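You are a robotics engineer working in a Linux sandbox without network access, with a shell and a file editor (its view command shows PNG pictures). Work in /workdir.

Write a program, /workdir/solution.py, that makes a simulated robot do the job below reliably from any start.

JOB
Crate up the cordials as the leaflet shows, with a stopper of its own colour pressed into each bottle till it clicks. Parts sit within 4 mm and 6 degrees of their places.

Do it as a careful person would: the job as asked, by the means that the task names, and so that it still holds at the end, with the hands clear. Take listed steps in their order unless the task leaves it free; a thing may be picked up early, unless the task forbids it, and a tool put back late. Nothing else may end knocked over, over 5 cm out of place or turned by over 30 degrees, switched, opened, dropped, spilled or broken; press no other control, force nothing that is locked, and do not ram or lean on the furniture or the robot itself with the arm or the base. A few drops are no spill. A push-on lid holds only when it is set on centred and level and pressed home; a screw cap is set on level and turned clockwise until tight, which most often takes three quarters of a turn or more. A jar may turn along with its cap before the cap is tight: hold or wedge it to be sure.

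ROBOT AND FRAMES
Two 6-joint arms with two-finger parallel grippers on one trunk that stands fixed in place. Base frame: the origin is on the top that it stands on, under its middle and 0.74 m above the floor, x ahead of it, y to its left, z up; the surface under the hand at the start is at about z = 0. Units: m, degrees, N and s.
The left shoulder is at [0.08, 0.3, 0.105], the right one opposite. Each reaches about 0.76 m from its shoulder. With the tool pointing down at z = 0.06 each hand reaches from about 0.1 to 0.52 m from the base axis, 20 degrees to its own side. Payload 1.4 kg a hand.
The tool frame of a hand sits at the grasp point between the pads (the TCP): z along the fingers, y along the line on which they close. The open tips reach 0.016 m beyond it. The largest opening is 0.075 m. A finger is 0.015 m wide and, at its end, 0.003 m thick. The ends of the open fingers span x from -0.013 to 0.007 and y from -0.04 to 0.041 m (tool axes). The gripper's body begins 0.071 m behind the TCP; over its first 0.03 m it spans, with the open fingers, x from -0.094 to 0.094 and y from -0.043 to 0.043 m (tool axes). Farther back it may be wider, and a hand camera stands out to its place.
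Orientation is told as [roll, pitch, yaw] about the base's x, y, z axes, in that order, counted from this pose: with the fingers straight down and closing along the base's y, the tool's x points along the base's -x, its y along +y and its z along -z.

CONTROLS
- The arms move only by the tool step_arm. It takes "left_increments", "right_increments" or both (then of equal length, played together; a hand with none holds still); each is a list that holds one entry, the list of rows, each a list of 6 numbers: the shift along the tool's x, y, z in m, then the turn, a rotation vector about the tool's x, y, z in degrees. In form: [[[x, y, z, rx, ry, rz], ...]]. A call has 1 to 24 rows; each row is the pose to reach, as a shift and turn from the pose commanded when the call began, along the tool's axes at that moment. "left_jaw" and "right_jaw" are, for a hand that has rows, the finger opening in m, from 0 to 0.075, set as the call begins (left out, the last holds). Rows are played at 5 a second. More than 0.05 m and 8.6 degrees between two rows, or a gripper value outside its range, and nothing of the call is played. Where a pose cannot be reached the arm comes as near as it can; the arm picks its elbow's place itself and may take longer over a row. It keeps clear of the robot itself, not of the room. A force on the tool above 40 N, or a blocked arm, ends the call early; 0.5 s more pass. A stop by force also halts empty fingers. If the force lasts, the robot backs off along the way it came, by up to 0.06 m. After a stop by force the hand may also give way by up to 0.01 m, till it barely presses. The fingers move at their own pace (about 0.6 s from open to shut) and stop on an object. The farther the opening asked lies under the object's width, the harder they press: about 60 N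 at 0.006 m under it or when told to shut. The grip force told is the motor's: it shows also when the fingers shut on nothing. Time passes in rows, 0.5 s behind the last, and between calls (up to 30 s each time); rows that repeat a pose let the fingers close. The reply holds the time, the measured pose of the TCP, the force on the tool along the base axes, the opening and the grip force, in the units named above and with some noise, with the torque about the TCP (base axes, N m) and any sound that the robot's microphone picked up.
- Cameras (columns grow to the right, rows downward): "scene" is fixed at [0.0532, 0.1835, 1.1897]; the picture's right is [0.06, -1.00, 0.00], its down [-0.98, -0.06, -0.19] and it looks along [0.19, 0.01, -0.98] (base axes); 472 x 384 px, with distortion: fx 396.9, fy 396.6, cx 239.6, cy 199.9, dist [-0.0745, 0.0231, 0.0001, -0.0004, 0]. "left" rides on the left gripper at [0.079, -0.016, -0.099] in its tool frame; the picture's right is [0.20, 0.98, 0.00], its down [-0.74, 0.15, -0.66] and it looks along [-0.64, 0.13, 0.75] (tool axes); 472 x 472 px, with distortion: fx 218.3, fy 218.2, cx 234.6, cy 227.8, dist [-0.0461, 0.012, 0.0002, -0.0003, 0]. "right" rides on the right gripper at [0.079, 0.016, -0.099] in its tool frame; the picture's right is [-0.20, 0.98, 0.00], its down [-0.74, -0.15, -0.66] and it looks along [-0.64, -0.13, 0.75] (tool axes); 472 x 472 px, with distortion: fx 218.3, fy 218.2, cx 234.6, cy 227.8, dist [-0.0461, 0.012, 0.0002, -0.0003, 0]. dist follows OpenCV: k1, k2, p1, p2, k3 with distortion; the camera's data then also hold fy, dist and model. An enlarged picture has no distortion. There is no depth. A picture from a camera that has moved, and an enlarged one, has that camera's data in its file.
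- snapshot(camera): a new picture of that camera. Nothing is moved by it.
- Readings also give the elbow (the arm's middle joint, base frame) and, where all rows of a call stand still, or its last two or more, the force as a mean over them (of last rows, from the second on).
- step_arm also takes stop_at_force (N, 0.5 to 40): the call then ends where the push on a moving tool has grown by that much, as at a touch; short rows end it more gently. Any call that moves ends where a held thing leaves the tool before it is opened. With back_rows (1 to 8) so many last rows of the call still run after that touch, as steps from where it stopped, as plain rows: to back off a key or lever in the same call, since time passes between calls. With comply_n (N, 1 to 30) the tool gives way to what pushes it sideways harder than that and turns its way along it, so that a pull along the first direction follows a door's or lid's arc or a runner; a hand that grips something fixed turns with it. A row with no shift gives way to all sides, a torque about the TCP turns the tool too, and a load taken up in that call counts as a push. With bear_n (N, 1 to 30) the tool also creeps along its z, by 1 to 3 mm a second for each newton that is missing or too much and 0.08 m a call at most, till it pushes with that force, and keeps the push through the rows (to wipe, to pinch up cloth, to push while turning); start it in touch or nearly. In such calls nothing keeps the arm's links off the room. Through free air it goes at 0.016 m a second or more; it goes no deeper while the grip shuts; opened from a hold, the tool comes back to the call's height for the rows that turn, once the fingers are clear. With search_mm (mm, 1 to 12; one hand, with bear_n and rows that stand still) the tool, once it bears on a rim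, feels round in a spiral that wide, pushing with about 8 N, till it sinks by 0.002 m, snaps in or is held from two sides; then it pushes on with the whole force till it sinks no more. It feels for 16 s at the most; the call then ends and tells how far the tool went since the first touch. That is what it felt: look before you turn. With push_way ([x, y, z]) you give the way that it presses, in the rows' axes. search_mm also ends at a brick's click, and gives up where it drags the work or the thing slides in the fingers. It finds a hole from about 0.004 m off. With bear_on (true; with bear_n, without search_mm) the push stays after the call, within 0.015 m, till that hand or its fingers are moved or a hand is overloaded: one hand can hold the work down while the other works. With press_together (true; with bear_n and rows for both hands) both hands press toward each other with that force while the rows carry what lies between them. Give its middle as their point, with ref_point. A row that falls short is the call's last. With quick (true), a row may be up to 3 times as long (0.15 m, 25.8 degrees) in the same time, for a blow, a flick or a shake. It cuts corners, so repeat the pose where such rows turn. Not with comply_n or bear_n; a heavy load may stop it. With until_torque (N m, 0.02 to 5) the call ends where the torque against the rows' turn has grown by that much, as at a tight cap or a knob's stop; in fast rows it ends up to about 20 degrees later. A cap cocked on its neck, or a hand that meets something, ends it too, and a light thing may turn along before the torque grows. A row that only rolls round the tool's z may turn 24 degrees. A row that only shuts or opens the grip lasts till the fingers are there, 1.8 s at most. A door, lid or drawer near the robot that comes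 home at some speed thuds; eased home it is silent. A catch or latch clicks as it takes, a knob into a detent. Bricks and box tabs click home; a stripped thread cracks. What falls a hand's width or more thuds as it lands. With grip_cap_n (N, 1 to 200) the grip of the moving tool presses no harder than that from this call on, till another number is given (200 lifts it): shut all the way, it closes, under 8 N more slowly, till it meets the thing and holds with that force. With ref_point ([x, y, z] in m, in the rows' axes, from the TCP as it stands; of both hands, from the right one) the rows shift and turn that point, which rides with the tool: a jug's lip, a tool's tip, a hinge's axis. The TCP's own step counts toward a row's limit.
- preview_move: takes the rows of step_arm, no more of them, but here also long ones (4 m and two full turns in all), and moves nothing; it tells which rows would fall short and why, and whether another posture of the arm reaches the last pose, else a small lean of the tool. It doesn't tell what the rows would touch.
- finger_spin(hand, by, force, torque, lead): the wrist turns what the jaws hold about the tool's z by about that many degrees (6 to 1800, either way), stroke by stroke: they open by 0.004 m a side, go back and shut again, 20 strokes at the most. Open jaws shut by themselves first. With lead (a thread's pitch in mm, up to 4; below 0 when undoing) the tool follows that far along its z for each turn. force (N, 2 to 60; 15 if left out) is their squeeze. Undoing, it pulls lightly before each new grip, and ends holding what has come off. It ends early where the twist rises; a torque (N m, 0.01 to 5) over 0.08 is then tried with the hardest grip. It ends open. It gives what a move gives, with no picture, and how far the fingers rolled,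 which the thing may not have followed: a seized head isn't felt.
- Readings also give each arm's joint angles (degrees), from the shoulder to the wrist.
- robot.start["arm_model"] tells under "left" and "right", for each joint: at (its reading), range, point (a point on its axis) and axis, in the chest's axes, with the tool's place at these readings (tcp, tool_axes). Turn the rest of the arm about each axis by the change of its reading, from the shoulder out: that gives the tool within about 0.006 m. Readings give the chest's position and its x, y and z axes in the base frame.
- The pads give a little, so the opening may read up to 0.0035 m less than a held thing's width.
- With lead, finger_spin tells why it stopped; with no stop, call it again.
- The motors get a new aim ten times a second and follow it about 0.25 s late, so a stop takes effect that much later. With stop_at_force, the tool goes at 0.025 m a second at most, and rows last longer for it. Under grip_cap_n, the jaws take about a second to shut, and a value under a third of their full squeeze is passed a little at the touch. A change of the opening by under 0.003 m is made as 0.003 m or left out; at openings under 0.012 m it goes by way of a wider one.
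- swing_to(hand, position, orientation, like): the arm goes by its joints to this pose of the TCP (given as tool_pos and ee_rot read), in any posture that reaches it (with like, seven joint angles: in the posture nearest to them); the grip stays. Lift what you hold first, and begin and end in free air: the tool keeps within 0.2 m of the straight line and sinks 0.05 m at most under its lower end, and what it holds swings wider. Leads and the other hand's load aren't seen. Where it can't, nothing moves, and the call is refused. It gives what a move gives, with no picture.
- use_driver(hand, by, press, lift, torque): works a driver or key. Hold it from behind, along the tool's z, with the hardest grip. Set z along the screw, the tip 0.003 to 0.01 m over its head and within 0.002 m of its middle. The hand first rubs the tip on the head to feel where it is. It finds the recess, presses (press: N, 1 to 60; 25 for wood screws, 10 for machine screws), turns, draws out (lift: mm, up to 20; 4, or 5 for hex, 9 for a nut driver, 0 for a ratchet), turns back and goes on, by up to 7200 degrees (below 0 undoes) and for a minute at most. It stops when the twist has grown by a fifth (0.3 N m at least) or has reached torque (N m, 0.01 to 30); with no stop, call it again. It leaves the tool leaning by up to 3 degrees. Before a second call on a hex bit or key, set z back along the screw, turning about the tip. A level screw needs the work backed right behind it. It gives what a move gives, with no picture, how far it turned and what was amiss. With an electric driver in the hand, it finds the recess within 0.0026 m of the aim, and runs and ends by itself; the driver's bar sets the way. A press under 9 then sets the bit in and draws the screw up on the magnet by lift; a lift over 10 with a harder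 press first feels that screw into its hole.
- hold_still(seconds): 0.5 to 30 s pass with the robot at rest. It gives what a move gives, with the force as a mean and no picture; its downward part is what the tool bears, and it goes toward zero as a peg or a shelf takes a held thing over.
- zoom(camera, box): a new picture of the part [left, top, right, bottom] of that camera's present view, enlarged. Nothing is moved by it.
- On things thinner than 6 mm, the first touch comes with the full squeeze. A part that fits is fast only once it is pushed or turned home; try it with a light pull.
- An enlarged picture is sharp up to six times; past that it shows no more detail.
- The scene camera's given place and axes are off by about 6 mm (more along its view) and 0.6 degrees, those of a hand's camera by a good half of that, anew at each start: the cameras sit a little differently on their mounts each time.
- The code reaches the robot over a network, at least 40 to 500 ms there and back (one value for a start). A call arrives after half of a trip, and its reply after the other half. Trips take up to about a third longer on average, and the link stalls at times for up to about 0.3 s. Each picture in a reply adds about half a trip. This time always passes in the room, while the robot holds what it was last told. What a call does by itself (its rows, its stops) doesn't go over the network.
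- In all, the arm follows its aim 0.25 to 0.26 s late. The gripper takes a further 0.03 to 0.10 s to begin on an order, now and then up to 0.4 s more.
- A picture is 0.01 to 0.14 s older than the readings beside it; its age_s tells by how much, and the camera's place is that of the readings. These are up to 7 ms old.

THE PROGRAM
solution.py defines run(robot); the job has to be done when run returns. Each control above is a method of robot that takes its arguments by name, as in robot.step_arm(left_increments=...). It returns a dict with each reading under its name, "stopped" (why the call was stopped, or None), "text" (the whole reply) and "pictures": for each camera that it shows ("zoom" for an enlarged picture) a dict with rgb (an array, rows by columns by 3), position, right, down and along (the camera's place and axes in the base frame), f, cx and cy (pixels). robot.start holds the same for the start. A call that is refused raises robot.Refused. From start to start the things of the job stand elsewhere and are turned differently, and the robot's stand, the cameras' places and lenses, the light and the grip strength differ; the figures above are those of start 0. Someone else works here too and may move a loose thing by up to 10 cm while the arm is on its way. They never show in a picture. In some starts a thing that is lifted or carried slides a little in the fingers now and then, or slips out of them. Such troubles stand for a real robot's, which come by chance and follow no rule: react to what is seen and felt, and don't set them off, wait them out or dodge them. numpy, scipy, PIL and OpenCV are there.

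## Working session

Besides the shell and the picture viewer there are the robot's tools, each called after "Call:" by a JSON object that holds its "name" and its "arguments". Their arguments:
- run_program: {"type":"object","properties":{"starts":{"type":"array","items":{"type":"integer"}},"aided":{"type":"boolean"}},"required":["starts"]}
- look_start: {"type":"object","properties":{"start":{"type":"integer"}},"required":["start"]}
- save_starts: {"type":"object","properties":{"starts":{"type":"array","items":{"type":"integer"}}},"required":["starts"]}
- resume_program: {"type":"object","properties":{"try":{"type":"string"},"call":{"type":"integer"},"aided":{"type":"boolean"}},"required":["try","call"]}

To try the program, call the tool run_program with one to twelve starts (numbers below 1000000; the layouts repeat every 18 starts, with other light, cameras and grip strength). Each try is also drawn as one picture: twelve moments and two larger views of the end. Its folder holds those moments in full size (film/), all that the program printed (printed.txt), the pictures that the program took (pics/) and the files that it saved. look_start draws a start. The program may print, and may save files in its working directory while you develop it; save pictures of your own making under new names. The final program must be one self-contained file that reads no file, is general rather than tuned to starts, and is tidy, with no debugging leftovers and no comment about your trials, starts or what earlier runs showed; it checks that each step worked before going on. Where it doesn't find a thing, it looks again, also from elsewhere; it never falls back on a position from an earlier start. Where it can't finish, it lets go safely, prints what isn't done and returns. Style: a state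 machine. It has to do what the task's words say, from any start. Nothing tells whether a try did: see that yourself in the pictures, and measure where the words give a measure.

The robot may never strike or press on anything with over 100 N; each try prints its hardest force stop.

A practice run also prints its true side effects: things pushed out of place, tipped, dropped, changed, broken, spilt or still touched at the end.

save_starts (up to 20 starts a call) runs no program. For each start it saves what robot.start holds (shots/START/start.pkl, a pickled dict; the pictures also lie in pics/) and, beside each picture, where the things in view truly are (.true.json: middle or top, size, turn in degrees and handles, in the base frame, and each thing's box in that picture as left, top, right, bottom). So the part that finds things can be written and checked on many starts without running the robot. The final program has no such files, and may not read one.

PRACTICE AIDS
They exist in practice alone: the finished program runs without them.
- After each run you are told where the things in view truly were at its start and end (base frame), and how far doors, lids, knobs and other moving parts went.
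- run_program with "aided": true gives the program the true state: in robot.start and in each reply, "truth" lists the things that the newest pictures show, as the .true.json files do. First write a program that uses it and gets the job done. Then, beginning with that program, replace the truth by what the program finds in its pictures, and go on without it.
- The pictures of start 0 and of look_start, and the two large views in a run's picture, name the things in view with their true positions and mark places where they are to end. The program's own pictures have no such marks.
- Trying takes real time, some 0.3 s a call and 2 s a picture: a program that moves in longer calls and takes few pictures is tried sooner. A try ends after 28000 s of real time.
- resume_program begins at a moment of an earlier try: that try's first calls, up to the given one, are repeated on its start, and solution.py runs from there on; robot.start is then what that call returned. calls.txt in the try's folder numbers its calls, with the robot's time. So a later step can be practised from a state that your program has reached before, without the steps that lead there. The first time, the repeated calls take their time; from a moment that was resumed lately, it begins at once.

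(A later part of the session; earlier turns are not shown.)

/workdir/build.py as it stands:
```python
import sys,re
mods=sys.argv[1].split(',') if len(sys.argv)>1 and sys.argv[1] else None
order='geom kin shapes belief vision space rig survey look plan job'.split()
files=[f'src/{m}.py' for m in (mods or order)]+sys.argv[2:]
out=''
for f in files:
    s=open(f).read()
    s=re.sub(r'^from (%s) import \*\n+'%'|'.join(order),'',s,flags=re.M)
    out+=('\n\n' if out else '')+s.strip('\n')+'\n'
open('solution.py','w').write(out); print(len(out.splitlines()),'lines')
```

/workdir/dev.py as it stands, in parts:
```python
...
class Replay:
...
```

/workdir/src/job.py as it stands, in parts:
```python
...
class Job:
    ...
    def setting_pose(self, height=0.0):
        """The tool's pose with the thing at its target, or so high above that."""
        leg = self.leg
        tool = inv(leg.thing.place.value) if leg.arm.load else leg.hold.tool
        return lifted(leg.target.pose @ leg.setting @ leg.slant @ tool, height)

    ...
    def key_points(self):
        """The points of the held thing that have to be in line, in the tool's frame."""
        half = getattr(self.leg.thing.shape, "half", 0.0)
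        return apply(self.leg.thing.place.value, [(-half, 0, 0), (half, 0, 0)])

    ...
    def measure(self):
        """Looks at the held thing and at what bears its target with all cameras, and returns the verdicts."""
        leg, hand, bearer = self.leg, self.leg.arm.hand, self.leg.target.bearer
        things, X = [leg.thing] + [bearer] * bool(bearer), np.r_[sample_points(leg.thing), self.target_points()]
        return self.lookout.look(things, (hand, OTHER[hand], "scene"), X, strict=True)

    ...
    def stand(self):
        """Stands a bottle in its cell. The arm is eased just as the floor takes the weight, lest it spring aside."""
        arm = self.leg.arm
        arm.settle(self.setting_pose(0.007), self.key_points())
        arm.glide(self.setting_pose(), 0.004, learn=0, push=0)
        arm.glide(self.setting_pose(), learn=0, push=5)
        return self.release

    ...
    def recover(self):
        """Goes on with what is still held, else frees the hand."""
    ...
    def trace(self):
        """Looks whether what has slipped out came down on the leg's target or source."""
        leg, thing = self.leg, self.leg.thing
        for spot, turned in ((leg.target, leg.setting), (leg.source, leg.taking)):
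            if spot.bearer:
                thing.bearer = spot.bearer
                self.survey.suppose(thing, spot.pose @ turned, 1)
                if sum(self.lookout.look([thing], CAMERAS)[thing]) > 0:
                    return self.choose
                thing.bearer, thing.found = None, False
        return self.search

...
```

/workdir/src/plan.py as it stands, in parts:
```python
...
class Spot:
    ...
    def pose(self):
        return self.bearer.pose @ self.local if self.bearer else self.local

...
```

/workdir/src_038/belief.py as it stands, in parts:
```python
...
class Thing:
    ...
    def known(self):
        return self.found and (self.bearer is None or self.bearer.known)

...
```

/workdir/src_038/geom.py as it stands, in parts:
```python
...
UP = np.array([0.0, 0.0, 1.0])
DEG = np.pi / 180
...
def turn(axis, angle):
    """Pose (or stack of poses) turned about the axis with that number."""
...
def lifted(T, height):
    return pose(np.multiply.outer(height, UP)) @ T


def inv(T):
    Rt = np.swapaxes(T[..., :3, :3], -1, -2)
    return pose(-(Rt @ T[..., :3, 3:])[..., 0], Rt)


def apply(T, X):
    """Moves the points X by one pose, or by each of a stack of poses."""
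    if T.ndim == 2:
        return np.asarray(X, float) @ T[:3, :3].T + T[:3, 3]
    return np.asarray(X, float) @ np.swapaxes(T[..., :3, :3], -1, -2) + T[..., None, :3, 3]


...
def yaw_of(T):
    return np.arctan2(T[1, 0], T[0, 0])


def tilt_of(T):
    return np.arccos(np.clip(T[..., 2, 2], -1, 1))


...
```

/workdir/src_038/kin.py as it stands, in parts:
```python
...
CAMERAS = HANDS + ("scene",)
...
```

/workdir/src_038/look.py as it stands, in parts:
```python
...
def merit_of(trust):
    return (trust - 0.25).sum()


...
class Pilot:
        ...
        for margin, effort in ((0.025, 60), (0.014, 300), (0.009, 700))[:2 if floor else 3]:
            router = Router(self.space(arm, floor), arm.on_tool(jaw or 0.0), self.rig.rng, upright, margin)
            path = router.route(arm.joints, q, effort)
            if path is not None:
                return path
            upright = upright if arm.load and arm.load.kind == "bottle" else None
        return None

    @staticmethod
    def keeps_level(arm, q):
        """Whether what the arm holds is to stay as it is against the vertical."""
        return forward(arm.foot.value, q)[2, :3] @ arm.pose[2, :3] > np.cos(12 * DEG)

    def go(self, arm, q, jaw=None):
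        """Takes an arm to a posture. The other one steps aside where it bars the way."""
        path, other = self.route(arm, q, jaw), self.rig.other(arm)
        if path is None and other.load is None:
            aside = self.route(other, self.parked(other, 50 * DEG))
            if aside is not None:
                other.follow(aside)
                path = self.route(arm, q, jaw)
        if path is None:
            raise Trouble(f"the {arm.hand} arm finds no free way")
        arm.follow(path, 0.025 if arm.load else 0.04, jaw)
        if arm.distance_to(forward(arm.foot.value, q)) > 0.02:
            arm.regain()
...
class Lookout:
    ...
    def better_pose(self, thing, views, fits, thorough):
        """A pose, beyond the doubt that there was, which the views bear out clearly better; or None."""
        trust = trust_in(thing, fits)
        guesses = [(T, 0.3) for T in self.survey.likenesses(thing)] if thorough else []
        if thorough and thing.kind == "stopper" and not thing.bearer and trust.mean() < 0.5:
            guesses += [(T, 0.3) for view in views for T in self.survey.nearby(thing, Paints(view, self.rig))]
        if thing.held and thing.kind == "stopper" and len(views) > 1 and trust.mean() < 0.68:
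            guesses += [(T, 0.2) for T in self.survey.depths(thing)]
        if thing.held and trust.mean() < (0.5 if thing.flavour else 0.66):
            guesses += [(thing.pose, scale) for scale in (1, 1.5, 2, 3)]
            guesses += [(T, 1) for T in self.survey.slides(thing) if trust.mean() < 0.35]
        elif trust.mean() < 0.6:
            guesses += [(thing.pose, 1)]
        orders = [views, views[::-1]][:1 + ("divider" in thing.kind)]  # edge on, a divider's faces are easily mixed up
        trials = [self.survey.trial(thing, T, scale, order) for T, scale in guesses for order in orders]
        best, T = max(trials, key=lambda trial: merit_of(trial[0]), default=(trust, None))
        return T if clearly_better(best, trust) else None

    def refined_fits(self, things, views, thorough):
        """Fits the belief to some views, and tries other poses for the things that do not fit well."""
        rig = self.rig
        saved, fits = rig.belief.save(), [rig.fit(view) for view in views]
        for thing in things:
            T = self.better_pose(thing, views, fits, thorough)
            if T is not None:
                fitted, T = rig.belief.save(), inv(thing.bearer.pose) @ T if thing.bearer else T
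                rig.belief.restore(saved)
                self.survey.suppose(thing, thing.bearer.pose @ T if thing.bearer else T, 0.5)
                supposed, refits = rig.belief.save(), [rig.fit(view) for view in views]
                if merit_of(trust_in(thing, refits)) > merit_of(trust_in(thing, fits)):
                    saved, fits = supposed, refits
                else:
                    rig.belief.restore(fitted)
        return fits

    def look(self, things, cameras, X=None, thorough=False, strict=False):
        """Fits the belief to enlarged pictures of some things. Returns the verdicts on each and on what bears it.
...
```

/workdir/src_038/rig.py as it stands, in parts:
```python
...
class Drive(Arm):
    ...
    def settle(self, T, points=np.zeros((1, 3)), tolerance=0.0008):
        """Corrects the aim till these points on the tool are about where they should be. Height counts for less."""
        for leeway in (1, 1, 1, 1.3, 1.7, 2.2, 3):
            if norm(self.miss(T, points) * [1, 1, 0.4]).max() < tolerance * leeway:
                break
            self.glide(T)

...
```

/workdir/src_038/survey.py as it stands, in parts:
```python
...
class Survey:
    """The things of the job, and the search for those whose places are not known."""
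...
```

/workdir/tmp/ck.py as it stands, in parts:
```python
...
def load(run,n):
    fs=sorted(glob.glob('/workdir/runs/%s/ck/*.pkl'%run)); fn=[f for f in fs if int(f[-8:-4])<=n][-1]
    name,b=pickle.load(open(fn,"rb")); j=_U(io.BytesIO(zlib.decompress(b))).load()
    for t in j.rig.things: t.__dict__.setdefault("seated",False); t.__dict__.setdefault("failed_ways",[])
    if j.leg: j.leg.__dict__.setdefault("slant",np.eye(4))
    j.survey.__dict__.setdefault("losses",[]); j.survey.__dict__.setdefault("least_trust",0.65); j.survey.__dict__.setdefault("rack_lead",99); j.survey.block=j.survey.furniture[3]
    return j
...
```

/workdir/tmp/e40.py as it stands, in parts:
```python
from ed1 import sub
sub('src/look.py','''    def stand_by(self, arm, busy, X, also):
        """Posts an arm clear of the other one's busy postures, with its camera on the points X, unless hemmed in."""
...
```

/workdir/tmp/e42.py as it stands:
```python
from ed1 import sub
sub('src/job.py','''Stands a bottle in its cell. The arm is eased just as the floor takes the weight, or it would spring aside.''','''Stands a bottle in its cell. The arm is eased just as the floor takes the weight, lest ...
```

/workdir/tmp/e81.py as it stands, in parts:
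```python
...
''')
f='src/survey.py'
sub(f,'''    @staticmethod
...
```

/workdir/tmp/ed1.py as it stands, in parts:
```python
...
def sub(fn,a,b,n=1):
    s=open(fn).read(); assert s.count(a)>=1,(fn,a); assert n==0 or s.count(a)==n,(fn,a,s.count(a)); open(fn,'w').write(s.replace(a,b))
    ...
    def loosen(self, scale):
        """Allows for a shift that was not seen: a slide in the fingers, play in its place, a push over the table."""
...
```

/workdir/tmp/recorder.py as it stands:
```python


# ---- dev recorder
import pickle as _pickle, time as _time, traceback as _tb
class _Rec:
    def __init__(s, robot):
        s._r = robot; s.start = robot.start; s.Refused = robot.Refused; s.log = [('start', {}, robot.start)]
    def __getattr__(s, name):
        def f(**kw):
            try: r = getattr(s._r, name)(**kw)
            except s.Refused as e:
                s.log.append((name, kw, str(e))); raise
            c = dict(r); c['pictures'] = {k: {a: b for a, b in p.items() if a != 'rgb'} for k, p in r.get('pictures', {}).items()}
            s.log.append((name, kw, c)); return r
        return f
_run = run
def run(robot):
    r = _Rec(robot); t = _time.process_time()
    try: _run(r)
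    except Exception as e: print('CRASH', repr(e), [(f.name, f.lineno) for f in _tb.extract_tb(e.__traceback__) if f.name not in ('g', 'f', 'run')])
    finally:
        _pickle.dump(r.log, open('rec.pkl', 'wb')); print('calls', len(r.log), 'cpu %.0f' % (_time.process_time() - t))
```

```bash
cd /workdir; cp -r src src_039; cat tmp/mkres.py; cat > tmp/e1.py <<'E'
from ed1 import sub
sub('src/look.py','''        for thing in things:
            thing.loosen(0.15)
''','''        for thing in rig.known():
            if thing in things or thing.seated and thing.root in things:
                thing.loosen(0.3 if thing.seated else 0.15)
''')
sub('src/job.py','''        arm = self.leg.arm
        arm.settle(self.setting_pose(0.007), self.key_points())
''','''        arm = self.leg.arm
        self.measure()
        arm.settle(self.setting_pose(0.007), self.key_points())
''')
sub('src/survey.py','''    @staticmethod
    def depths(thing):''','''    @staticmethod
    def slants(thing):
        """Poses of a divider that has come down aslant, with its lowest corner as low as its foot was."""
        about, outside = pose(UP * thing.shape.height / 2), thing.shape.solids[0].corners
        tips = [about @ turn(0, roll * DEG) @ turn(1, pitch * DEG) @ inv(about)
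                for roll in (-20, 0, 20) for pitch in (-28, -14, 0, 14, 28)]
        return [thing.pose @ lifted(T, -apply(T, outside)[:, 2].min()) for T in tips]

    @staticmethod
    def depths(thing):''')
sub('src/look.py','''        if thing.held and thing.kind == "stopper" and len''','''        if thorough and "divider" in thing.kind and trust.mean() < 0.35:
            guesses += [(T, 4) for T in self.survey.slants(thing)]
        if thing.held and thing.kind == "stopper" and len''')
sub('src/job.py','''self.lookout.look([thing], CAMERAS)[thing]) > 0:''','''self.lookout.look([thing], CAMERAS, thorough=True)[thing]) > 0:''')
E
./py tmp/e1.py; grep -n "seated" src/*.py | cut -c1-140; cat > tmp/t108.py <<'E'
from ck import *
import time
run='039_start228'; j=load(run,107); R=Replay(run); R.k=107; j.rig.robot=R
s=j.recover(); t=time.time()
f=Survey.trial
def trial(s,thing,T,scale,views):
    r=f(s,thing,T,scale,views); print(thing.name,scale,'%.1f %.2f'%(merit_of(r[0]),r[0].mean()),apply(r[1],UP*.043)*1e3,'%.0f'%(tilt_of(r[1])/DEG)); return r
Survey.trial=trial
try: print(s())
finally: print(time.time()-t, j.leg.thing.middle, tilt_of(j.leg.thing.pose)/DEG, yaw_of(j.leg.thing.pose)/DEG)
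E
./py tmp/t108.py
```

```text
# usage: mkres.py run n [stop-expression]: dev build that goes on from a checkpoint
import sys,subprocess,base64,pickle
run,n=sys.argv[1],int(sys.argv[2]); stop=sys.argv[3] if len(sys.argv)>3 else 'False'; extra=sys.argv[4] if len(sys.argv)>4 else 'pass'
b=base64.b64encode(open('runs/%s/ck/%04d.pkl'%(run,n),'rb').read()).decode()
open('tmp/_res.py','w').write('''
# ---- dev resume
_CK = %r
def run(robot):
    import base64, io, zlib
    name, b = _pk.loads(base64.b64decode(_CK)); job = _U(io.BytesIO(zlib.decompress(b))).load()
    job.rig.robot = robot; _S['n'] = %d; _S['job'] = job; job.prepare = getattr(job, name); job.troubles = 0
    _S['stop'] = lambda job, name: %s
    %s
    try: job.run()
    finally:
        _pk.dump(_marks, open('marks.pkl', 'wb')); _pk.dump(_verd, open('verd.pkl', 'wb')); print('pictures', _S['pic'], 'time', _S['t'])
''' % (b,n,stop,extra))
s=open('tmp/trace.py').read().replace("robot, self.rig.robot = self.rig.robot, None;","robot, self.rig.robot = self.rig.robot, None; self.__dict__.pop('prepare', None);"); open('tmp/_trace.py','w').write(s)
subprocess.run(['./py','build.py','','tmp/_trace.py','tmp/_res.py','tmp/recorder.py'])
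src/belief.py:79:        self.found, self.seated, self.failed_ways = False, False, []
src/belief.py:120:        self.seated = True
src/belief.py:128:        elif self.seated:
src/look.py:349:            if thing in things or thing.seated and thing.root in things:
src/look.py:350:                thing.loosen(0.3 if thing.seated else 0.15)
crate 1 100.3 0.42 [ 379.01  -226.365   42.675] 0
long divider 4 113.7 0.70 [ 384.494 -221.078   82.851] 25
long divider 4 23.0 0.33 [ 398.021 -220.939   76.531] 23
long divider 4 5.7 0.27 [ 375.151 -226.206   48.643] 13
long divider 4 15.8 0.31 [ 396.859 -250.539   72.272] 26
long divider 4 1.3 0.27 [ 388.042 -235.412    8.504] 29
long divider 4 3.6 0.27 [ 408.99  -223.973   25.229] 16
long divider 4 5.0 0.27 [ 373.071 -222.416   66.235] 23
long divider 4 8.8 0.30 [ 391.547 -225.762   72.52 ] 20
long divider 4 14.9 0.31 [ 378.793 -239.866   84.401] 29
long divider 4 -11.3 0.20 [ 396.736 -226.596   88.491] 29
long divider 4 118.1 0.71 [ 384.479 -221.012   82.994] 25
long divider 4 54.6 0.45 [ 387.139 -223.252   81.337] 21
long divider 4 87.5 0.61 [ 381.878 -217.578   83.097] 25
long divider 4 11.0 0.29 [ 380.628 -221.198   67.748] 7
long divider 4 7.2 0.30 [ 395.829 -232.392   62.307] 14
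long divider 4 14.3 0.32 [ 391.915 -231.249   76.532] 13
long divider 4 21.8 0.34 [ 374.731 -222.174   86.918] 11
long divider 4 -12.9 0.20 [ 376.831 -231.178   66.02 ] 7
long divider 4 -2.8 0.24 [ 368.413 -225.818  116.062] 6
long divider 4 -4.3 0.24 [ 376.056 -217.567  113.626] 49
long divider 4 46.9 0.42 [ 380.193 -219.737   83.905] 27
long divider 4 4.6 0.28 [ 385.945 -238.2     80.434] 42
long divider 4 -11.2 0.20 [ 379.505 -227.312   67.149] 25
long divider 4 -5.8 0.23 [ 379.505 -227.312   67.149] 25
long divider 4 3.3 0.27 [ 376.674 -245.358   64.777] 20
long divider 4 0.5 0.25 [ 373.892 -231.916   52.778] 20
long divider 4 -11.7 0.19 [ 379.505 -227.312   67.149] 24
long divider 4 -9.3 0.21 [ 387.809 -233.887   78.288] 17
long divider 4 11.8 0.30 [ 373.021 -229.204   78.775] 34
long divider 4 -9.6 0.21 [ 379.481 -227.496   81.9  ] 33
long divider 1 -9.0 0.21 [ 382.399 -233.047   52.023] 7
long divider 1 -6.0 0.22 [ 380.17  -234.081   53.196] 5
<bound method Job.choose of <job.Job object at 0x7fafab550830>>
3.3688056468963623 [ 0.384 -0.221  0.083] 25.305476832550475 89.05193386807224
```

```bash
cd /workdir; ./py tmp/mkres.py 039_start228 107 "name=='choose' and job.stages[2][0].thing is not None"
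```

```text
3015 lines
```

Call:
{"name": "resume_program", "arguments": {"try": "039_start228", "call": 107, "aided": true}}

```text
start 228: the program ran to its end; ended at 625 s after 219 calls; force stops 0; side effects: none; picture: runs/040_start228/film.png
truly, at the start (base frame, m): cordial crate middle [0.377, -0.225, 0.037], turned -87.0 degrees; long divider middle [0.354, 0.048, 0.055], turned -125.0 degrees; short divider middle [0.272, 0.105, 0.055], turned -125.0 degrees; short divider middle [0.313, 0.076, 0.055], turned -125.0 degrees; plum cordial bottle middle [0.144, -0.55, 0.083], turned 117.0 degrees; apple cordial bottle middle [0.478, -0.523, 0.083], turned -128.0 degrees; rhubarb cordial bottle middle [0.369, -0.527, 0.083], turned 140.0 degrees; rhubarb cordial bottle middle [0.522, -0.408, 0.083], turned 143.0 degrees; apple cordial bottle middle [0.322, -0.405, 0.083], turned -10.0 degrees; plum cordial bottle middle [0.531, -0.231, 0.083], turned 128.0 degrees; purple stopper middle [0.251, -0.441, 0.015], turned 114.0 degrees; yellow stopper middle [0.503, -0.317, 0.015], turned 138.0 degrees; pink stopper middle [0.188, -0.157, 0.015], turned 124.0 degrees; pink stopper middle [0.375, -0.628, 0.015], turned -93.0 degrees; yellow stopper middle [0.148, -0.47, 0.015], turned 63.0 degrees; purple stopper middle [0.285, -0.178, 0.013], turned 30.0 degrees
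truly, at the end (base frame, m): cordial crate middle [0.378, -0.191, 0.037], turned -100.0 degrees; long divider middle [0.378, -0.191, 0.051], turned -99.0 degrees; short divider middle [0.374, -0.22, 0.051], turned 171.0 degrees; short divider middle [0.383, -0.162, 0.051], turned 168.0 degrees; plum cordial bottle middle [0.417, -0.137, 0.091], turned -160.0 degrees; apple cordial bottle middle [0.478, -0.523, 0.083], turned -128.0 degrees; rhubarb cordial bottle middle [0.369, -0.527, 0.083], turned 140.0 degrees; rhubarb cordial bottle middle [0.522, -0.408, 0.083], turned 143.0 degrees; apple cordial bottle middle [0.322, -0.405, 0.083], turned -10.0 degrees; plum cordial bottle middle [0.531, -0.231, 0.083], turned 128.0 degrees; purple stopper middle [0.251, -0.441, 0.015], turned 114.0 degrees; yellow stopper middle [0.503, -0.317, 0.015], turned 138.0 degrees; pink stopper middle [0.188, -0.157, 0.015], turned 124.0 degrees; pink stopper middle [0.375, -0.628, 0.015], turned -93.0 degrees; yellow stopper middle [0.148, -0.47, 0.015], turned 63.0 degrees; leaflet middle [0.62, 0.083, 0.133], turned -81.0 degrees
pictures 80 time 624.8
calls 220 cpu 36
```

```bash
cd /workdir; ./lg 040_start228 107 330 | grep -v "fit \|glide" | cut -c1-170 | head -70; ./lg 040_start228 305 330 | cut -c1-190 | tail -22
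```

```text
 107 RECOVER
 107 LOST long divider [ 386.3 -213.3 147.1]
 109 TRACE
 110 TRUTH NEW cordial crate [ 377. -226. 37.] -87.0 0
 110 TRUTH NEW long divider [ 383. -221. 83.] -91.0 25
 110 TRUTH NEW short divider [272. 105. 55.] -125.0 0
 110 TRUTH NEW short divider [313. 76. 55.] -125.0 0
 110 TRUTH NEW plum cordial bottle [ 144. -551. 83.] 117.0 0
 110 TRUTH NEW apple cordial bottle [ 478. -523. 83.] -128.0 0
 110 TRUTH NEW rhubarb cordial bottle [ 369. -527. 83.] 140.0 0
 110 TRUTH NEW rhubarb cordial bottle [ 522. -408. 83.] 143.0 0
 110 TRUTH NEW apple cordial bottle [ 322. -405. 83.] -10.0 0
 110 TRUTH NEW plum cordial bottle [ 531. -231. 83.] 128.0 0
 110 TRUTH NEW purple stopper [ 251. -441. 15.] 114.0 0
 110 TRUTH NEW yellow stopper [ 503. -317. 15.] 138.0 0
 110 TRUTH NEW pink stopper [ 188. -157. 15.] 124.0 0
 110 TRUTH NEW pink stopper [ 375. -628. 15.] -93.0 0
 110 TRUTH NEW yellow stopper [ 148. -470. 15.] 63.0 0
 110 TRUTH NEW purple stopper [ 285. -178. 13.] 30.0 64
 112 BETTER crate [ 0.1 -0. -0.1 0.1 -0. -0.1] err[ 2. -0.3 -0.3] tilt 0.1/0
 112 BETTER long divider [ 24.8 -6.4 34.7 0.8 -25.3 -4.7] err[ -3.8 -6.8 -30.6] tilt 1.0/25
 112 NEG crate right seen 0.00 match 0.00 n62 s0.12 err[ 2.3 -0.3 -0.4] tilt 0.2/0
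 112 NEG long divider right seen 0.00 match 0.00 n113 s0.20 err[ 2. -0.3 -0.2] tilt 25.4/25
 112 CHOOSE
 112 APPROACH crate [ 379.3 -226.3 36.6] right lean 0 [91.5 28. 74. ] price 0.1 to [ 379.4 -189.4 -0.4]
 113 go right [ -2. 19. -30. -11. 0. 5.] miss [-0.3 1.5 -0.2]
 116 go right [ -2. 26. -12. -23. 0. 5.] miss [-1.1 0.5 0.6]
 116 REACH
 121 GRASP
 122 DRAW
 124 TRUTH NEW long divider [ 386. -191. 83.] -103.0 25
 128 RELEASE
 131 VERIFY
 134 CHOOSE
 134 APPROACH long divider [ 386.6 -188.2 82.9] right lean 28 [ 0. 0. 66.] price 3.0 to [ 379.4 -191.6 7.8]
 136 go right [ -0. 13. -16. -11. 51. 70.] miss [-1.8 3.2 -0.2]
 138 TRUTH NEW stopper block [ 245. -200. 9.] -90.0 0
 139 go right [ -1. 11. 10. -35. 51. 70.] miss [-1.2 0.5 -1.3]
 139 REACH
 145 GRASP
 146 LIFT
 151 CARRY
 152 go right [ 11. 15. -9. -16. 26. 68.] miss [ 1.3 -1.2 3.3]
 152 ALIGN
 162 LOWER
 171 RELEASE
 174 VERIFY
 176 CHOOSE
 176 APPROACH short divider [311.7 74.7 55.2] right lean 28 [-34. 0. 80.] price 0.9 to [ 383.1 -161.8 7.8]
 178 go right [ 52. 26. -39. -15. 2. 3.] miss [ 1. -1.1 0.5]
 179 TRUTH NEW divider rack [313. 76. 13.] -125.0 0
 181 go right [ 52. 20. -6. -41. 2. 3.] miss [-0.2 -0.7 -0.9]
 181 REACH
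 187 GRASP
 188 LIFT
 191 CARRY
 192 go right [ 28. 6. -5. -23. -16. -33.] miss [-0.6 2. -0.3]
 192 ALIGN
 200 LOWER
 213 RELEASE
 216 VERIFY
 218 CHOOSE
 218 APPROACH short divider [271. 107.2 54.9] right lean 28 [-34. 0. 80.] price 0.9 to [ 373.2 -220.5 7.9]
 219 go left [-103. -26. 10. -8. 15. 64.] miss [ 0.6 -0.4 0.3]
 221 go right [ 59. 27. -40. -15. -1. -4.] miss [ 0.3 -4.4 0.1]
 224 go right [ 60. 21. -7. -41. -1. -4.] miss [ 0.7 1.2 -1.1]
 224 REACH
 230 GRASP
 231 LIFT
 234 CARRY
 308 glide r miss [-1.8 0.2 -1.4] h 67.6 push 0.0 F [ 4. 1. -1.] jaw 25.5 tilt 0.3
 309 glide r miss [-2.1 0.6 -0.3] h 63.7 push 0.0 F [ 3. 2. -1.] jaw 25.5 tilt 0.3
 310 glide r miss [-1.3 -0.8 -0.7] h 58.3 push 0.0 F [ 3. 2. -0.] jaw 25.5 tilt 0.2
 311 glide r miss [-1.4 0. -1.1] h 33.9 push 0.0 F [ 3. 2. -0.] jaw 25.5 tilt 0.3
 312 glide r miss [-2.5 -0.9 -1.2] h 9.8 push 0.0 F [ 3. 2. -2.] jaw 25.5 tilt 0.3
 312 STAND
 315 fit right bottle n78 s0.69 err[ 0.7 -0.7 -1.1] tilt 0.2/0 | crate n43 s0.83 err[-0. -1.3 -0.2] tilt 0.1/0 miss [ 1.4 -2.3 11.6]
 315 fit left bottle n57 s0.48 err[ 0.5 -0.5 -0.5] tilt 0.1/0 | crate n100 s0.46 err[ 0.5 -0.8 -0.2] tilt 0.2/0 miss [ 0.7 -2.4 12.3]
 315 fit scene crate n31 s0.63 err[ 0.7 -1.1 -0.2] tilt 0.2/0 miss [ 0.6 -2.2 12.2]
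 316 glide r miss [-0.3 -2.4 1.4] h 8.4 push 0.0 F [-0. -1. -2.] jaw 25.5 tilt 0.4
 317 glide r miss [-0.9 -1. -1.5] h 5.5 push 0.0 F [3. 1. 0.] jaw 25.5 tilt 0.3
 318 glide r miss [-1.6 -0.1 -2.1] h 4.9 push 0.0 F [-3. -2. -6.] jaw 25.5 tilt 0.3
 319 glide r miss [-0.4 0.4 0.1] h 7.1 push 0.0 F [ 1. -0. -7.] jaw 25.5 tilt 0.1
 320 glide r miss [0.1 0.9 0.6] h 0.6 push 0.0 F [ 4. 1. -1.] jaw 25.5 tilt 0.2
 321 glide r miss [ 2.2 -0. 2.5] h 2.5 push 5.0 F [1. 0. 5.] jaw 25.5 tilt 0.4
 321 RELEASE
 322 glide r miss [ 0.1 0.2 -0.1] h 2.4 push 3.7 F [1. 1. 1.] jaw 25.5 tilt 0.1
 324 glide r miss [-0.1 0.4 -2.4] push 0.0 F [-3. -2. -2.] jaw 55.5 tilt 0.1
 324 VERIFY
 326 fit right bottle n107 s0.62 err[ 0.3 -1.2 -0.2] tilt 0.3/0
 326 fit left bottle n64 s0.55 err[ 0.6 -1.1 -0.2] tilt 0.2/0
 326 CHOOSE
```

```bash
cd /workdir; ./py build.py "" tmp/trace.py tmp/recorder.py; df -h /workdir | tail -1
```

```text
3002 lines
/dev/vda        252G   12G   71G  14% /
```

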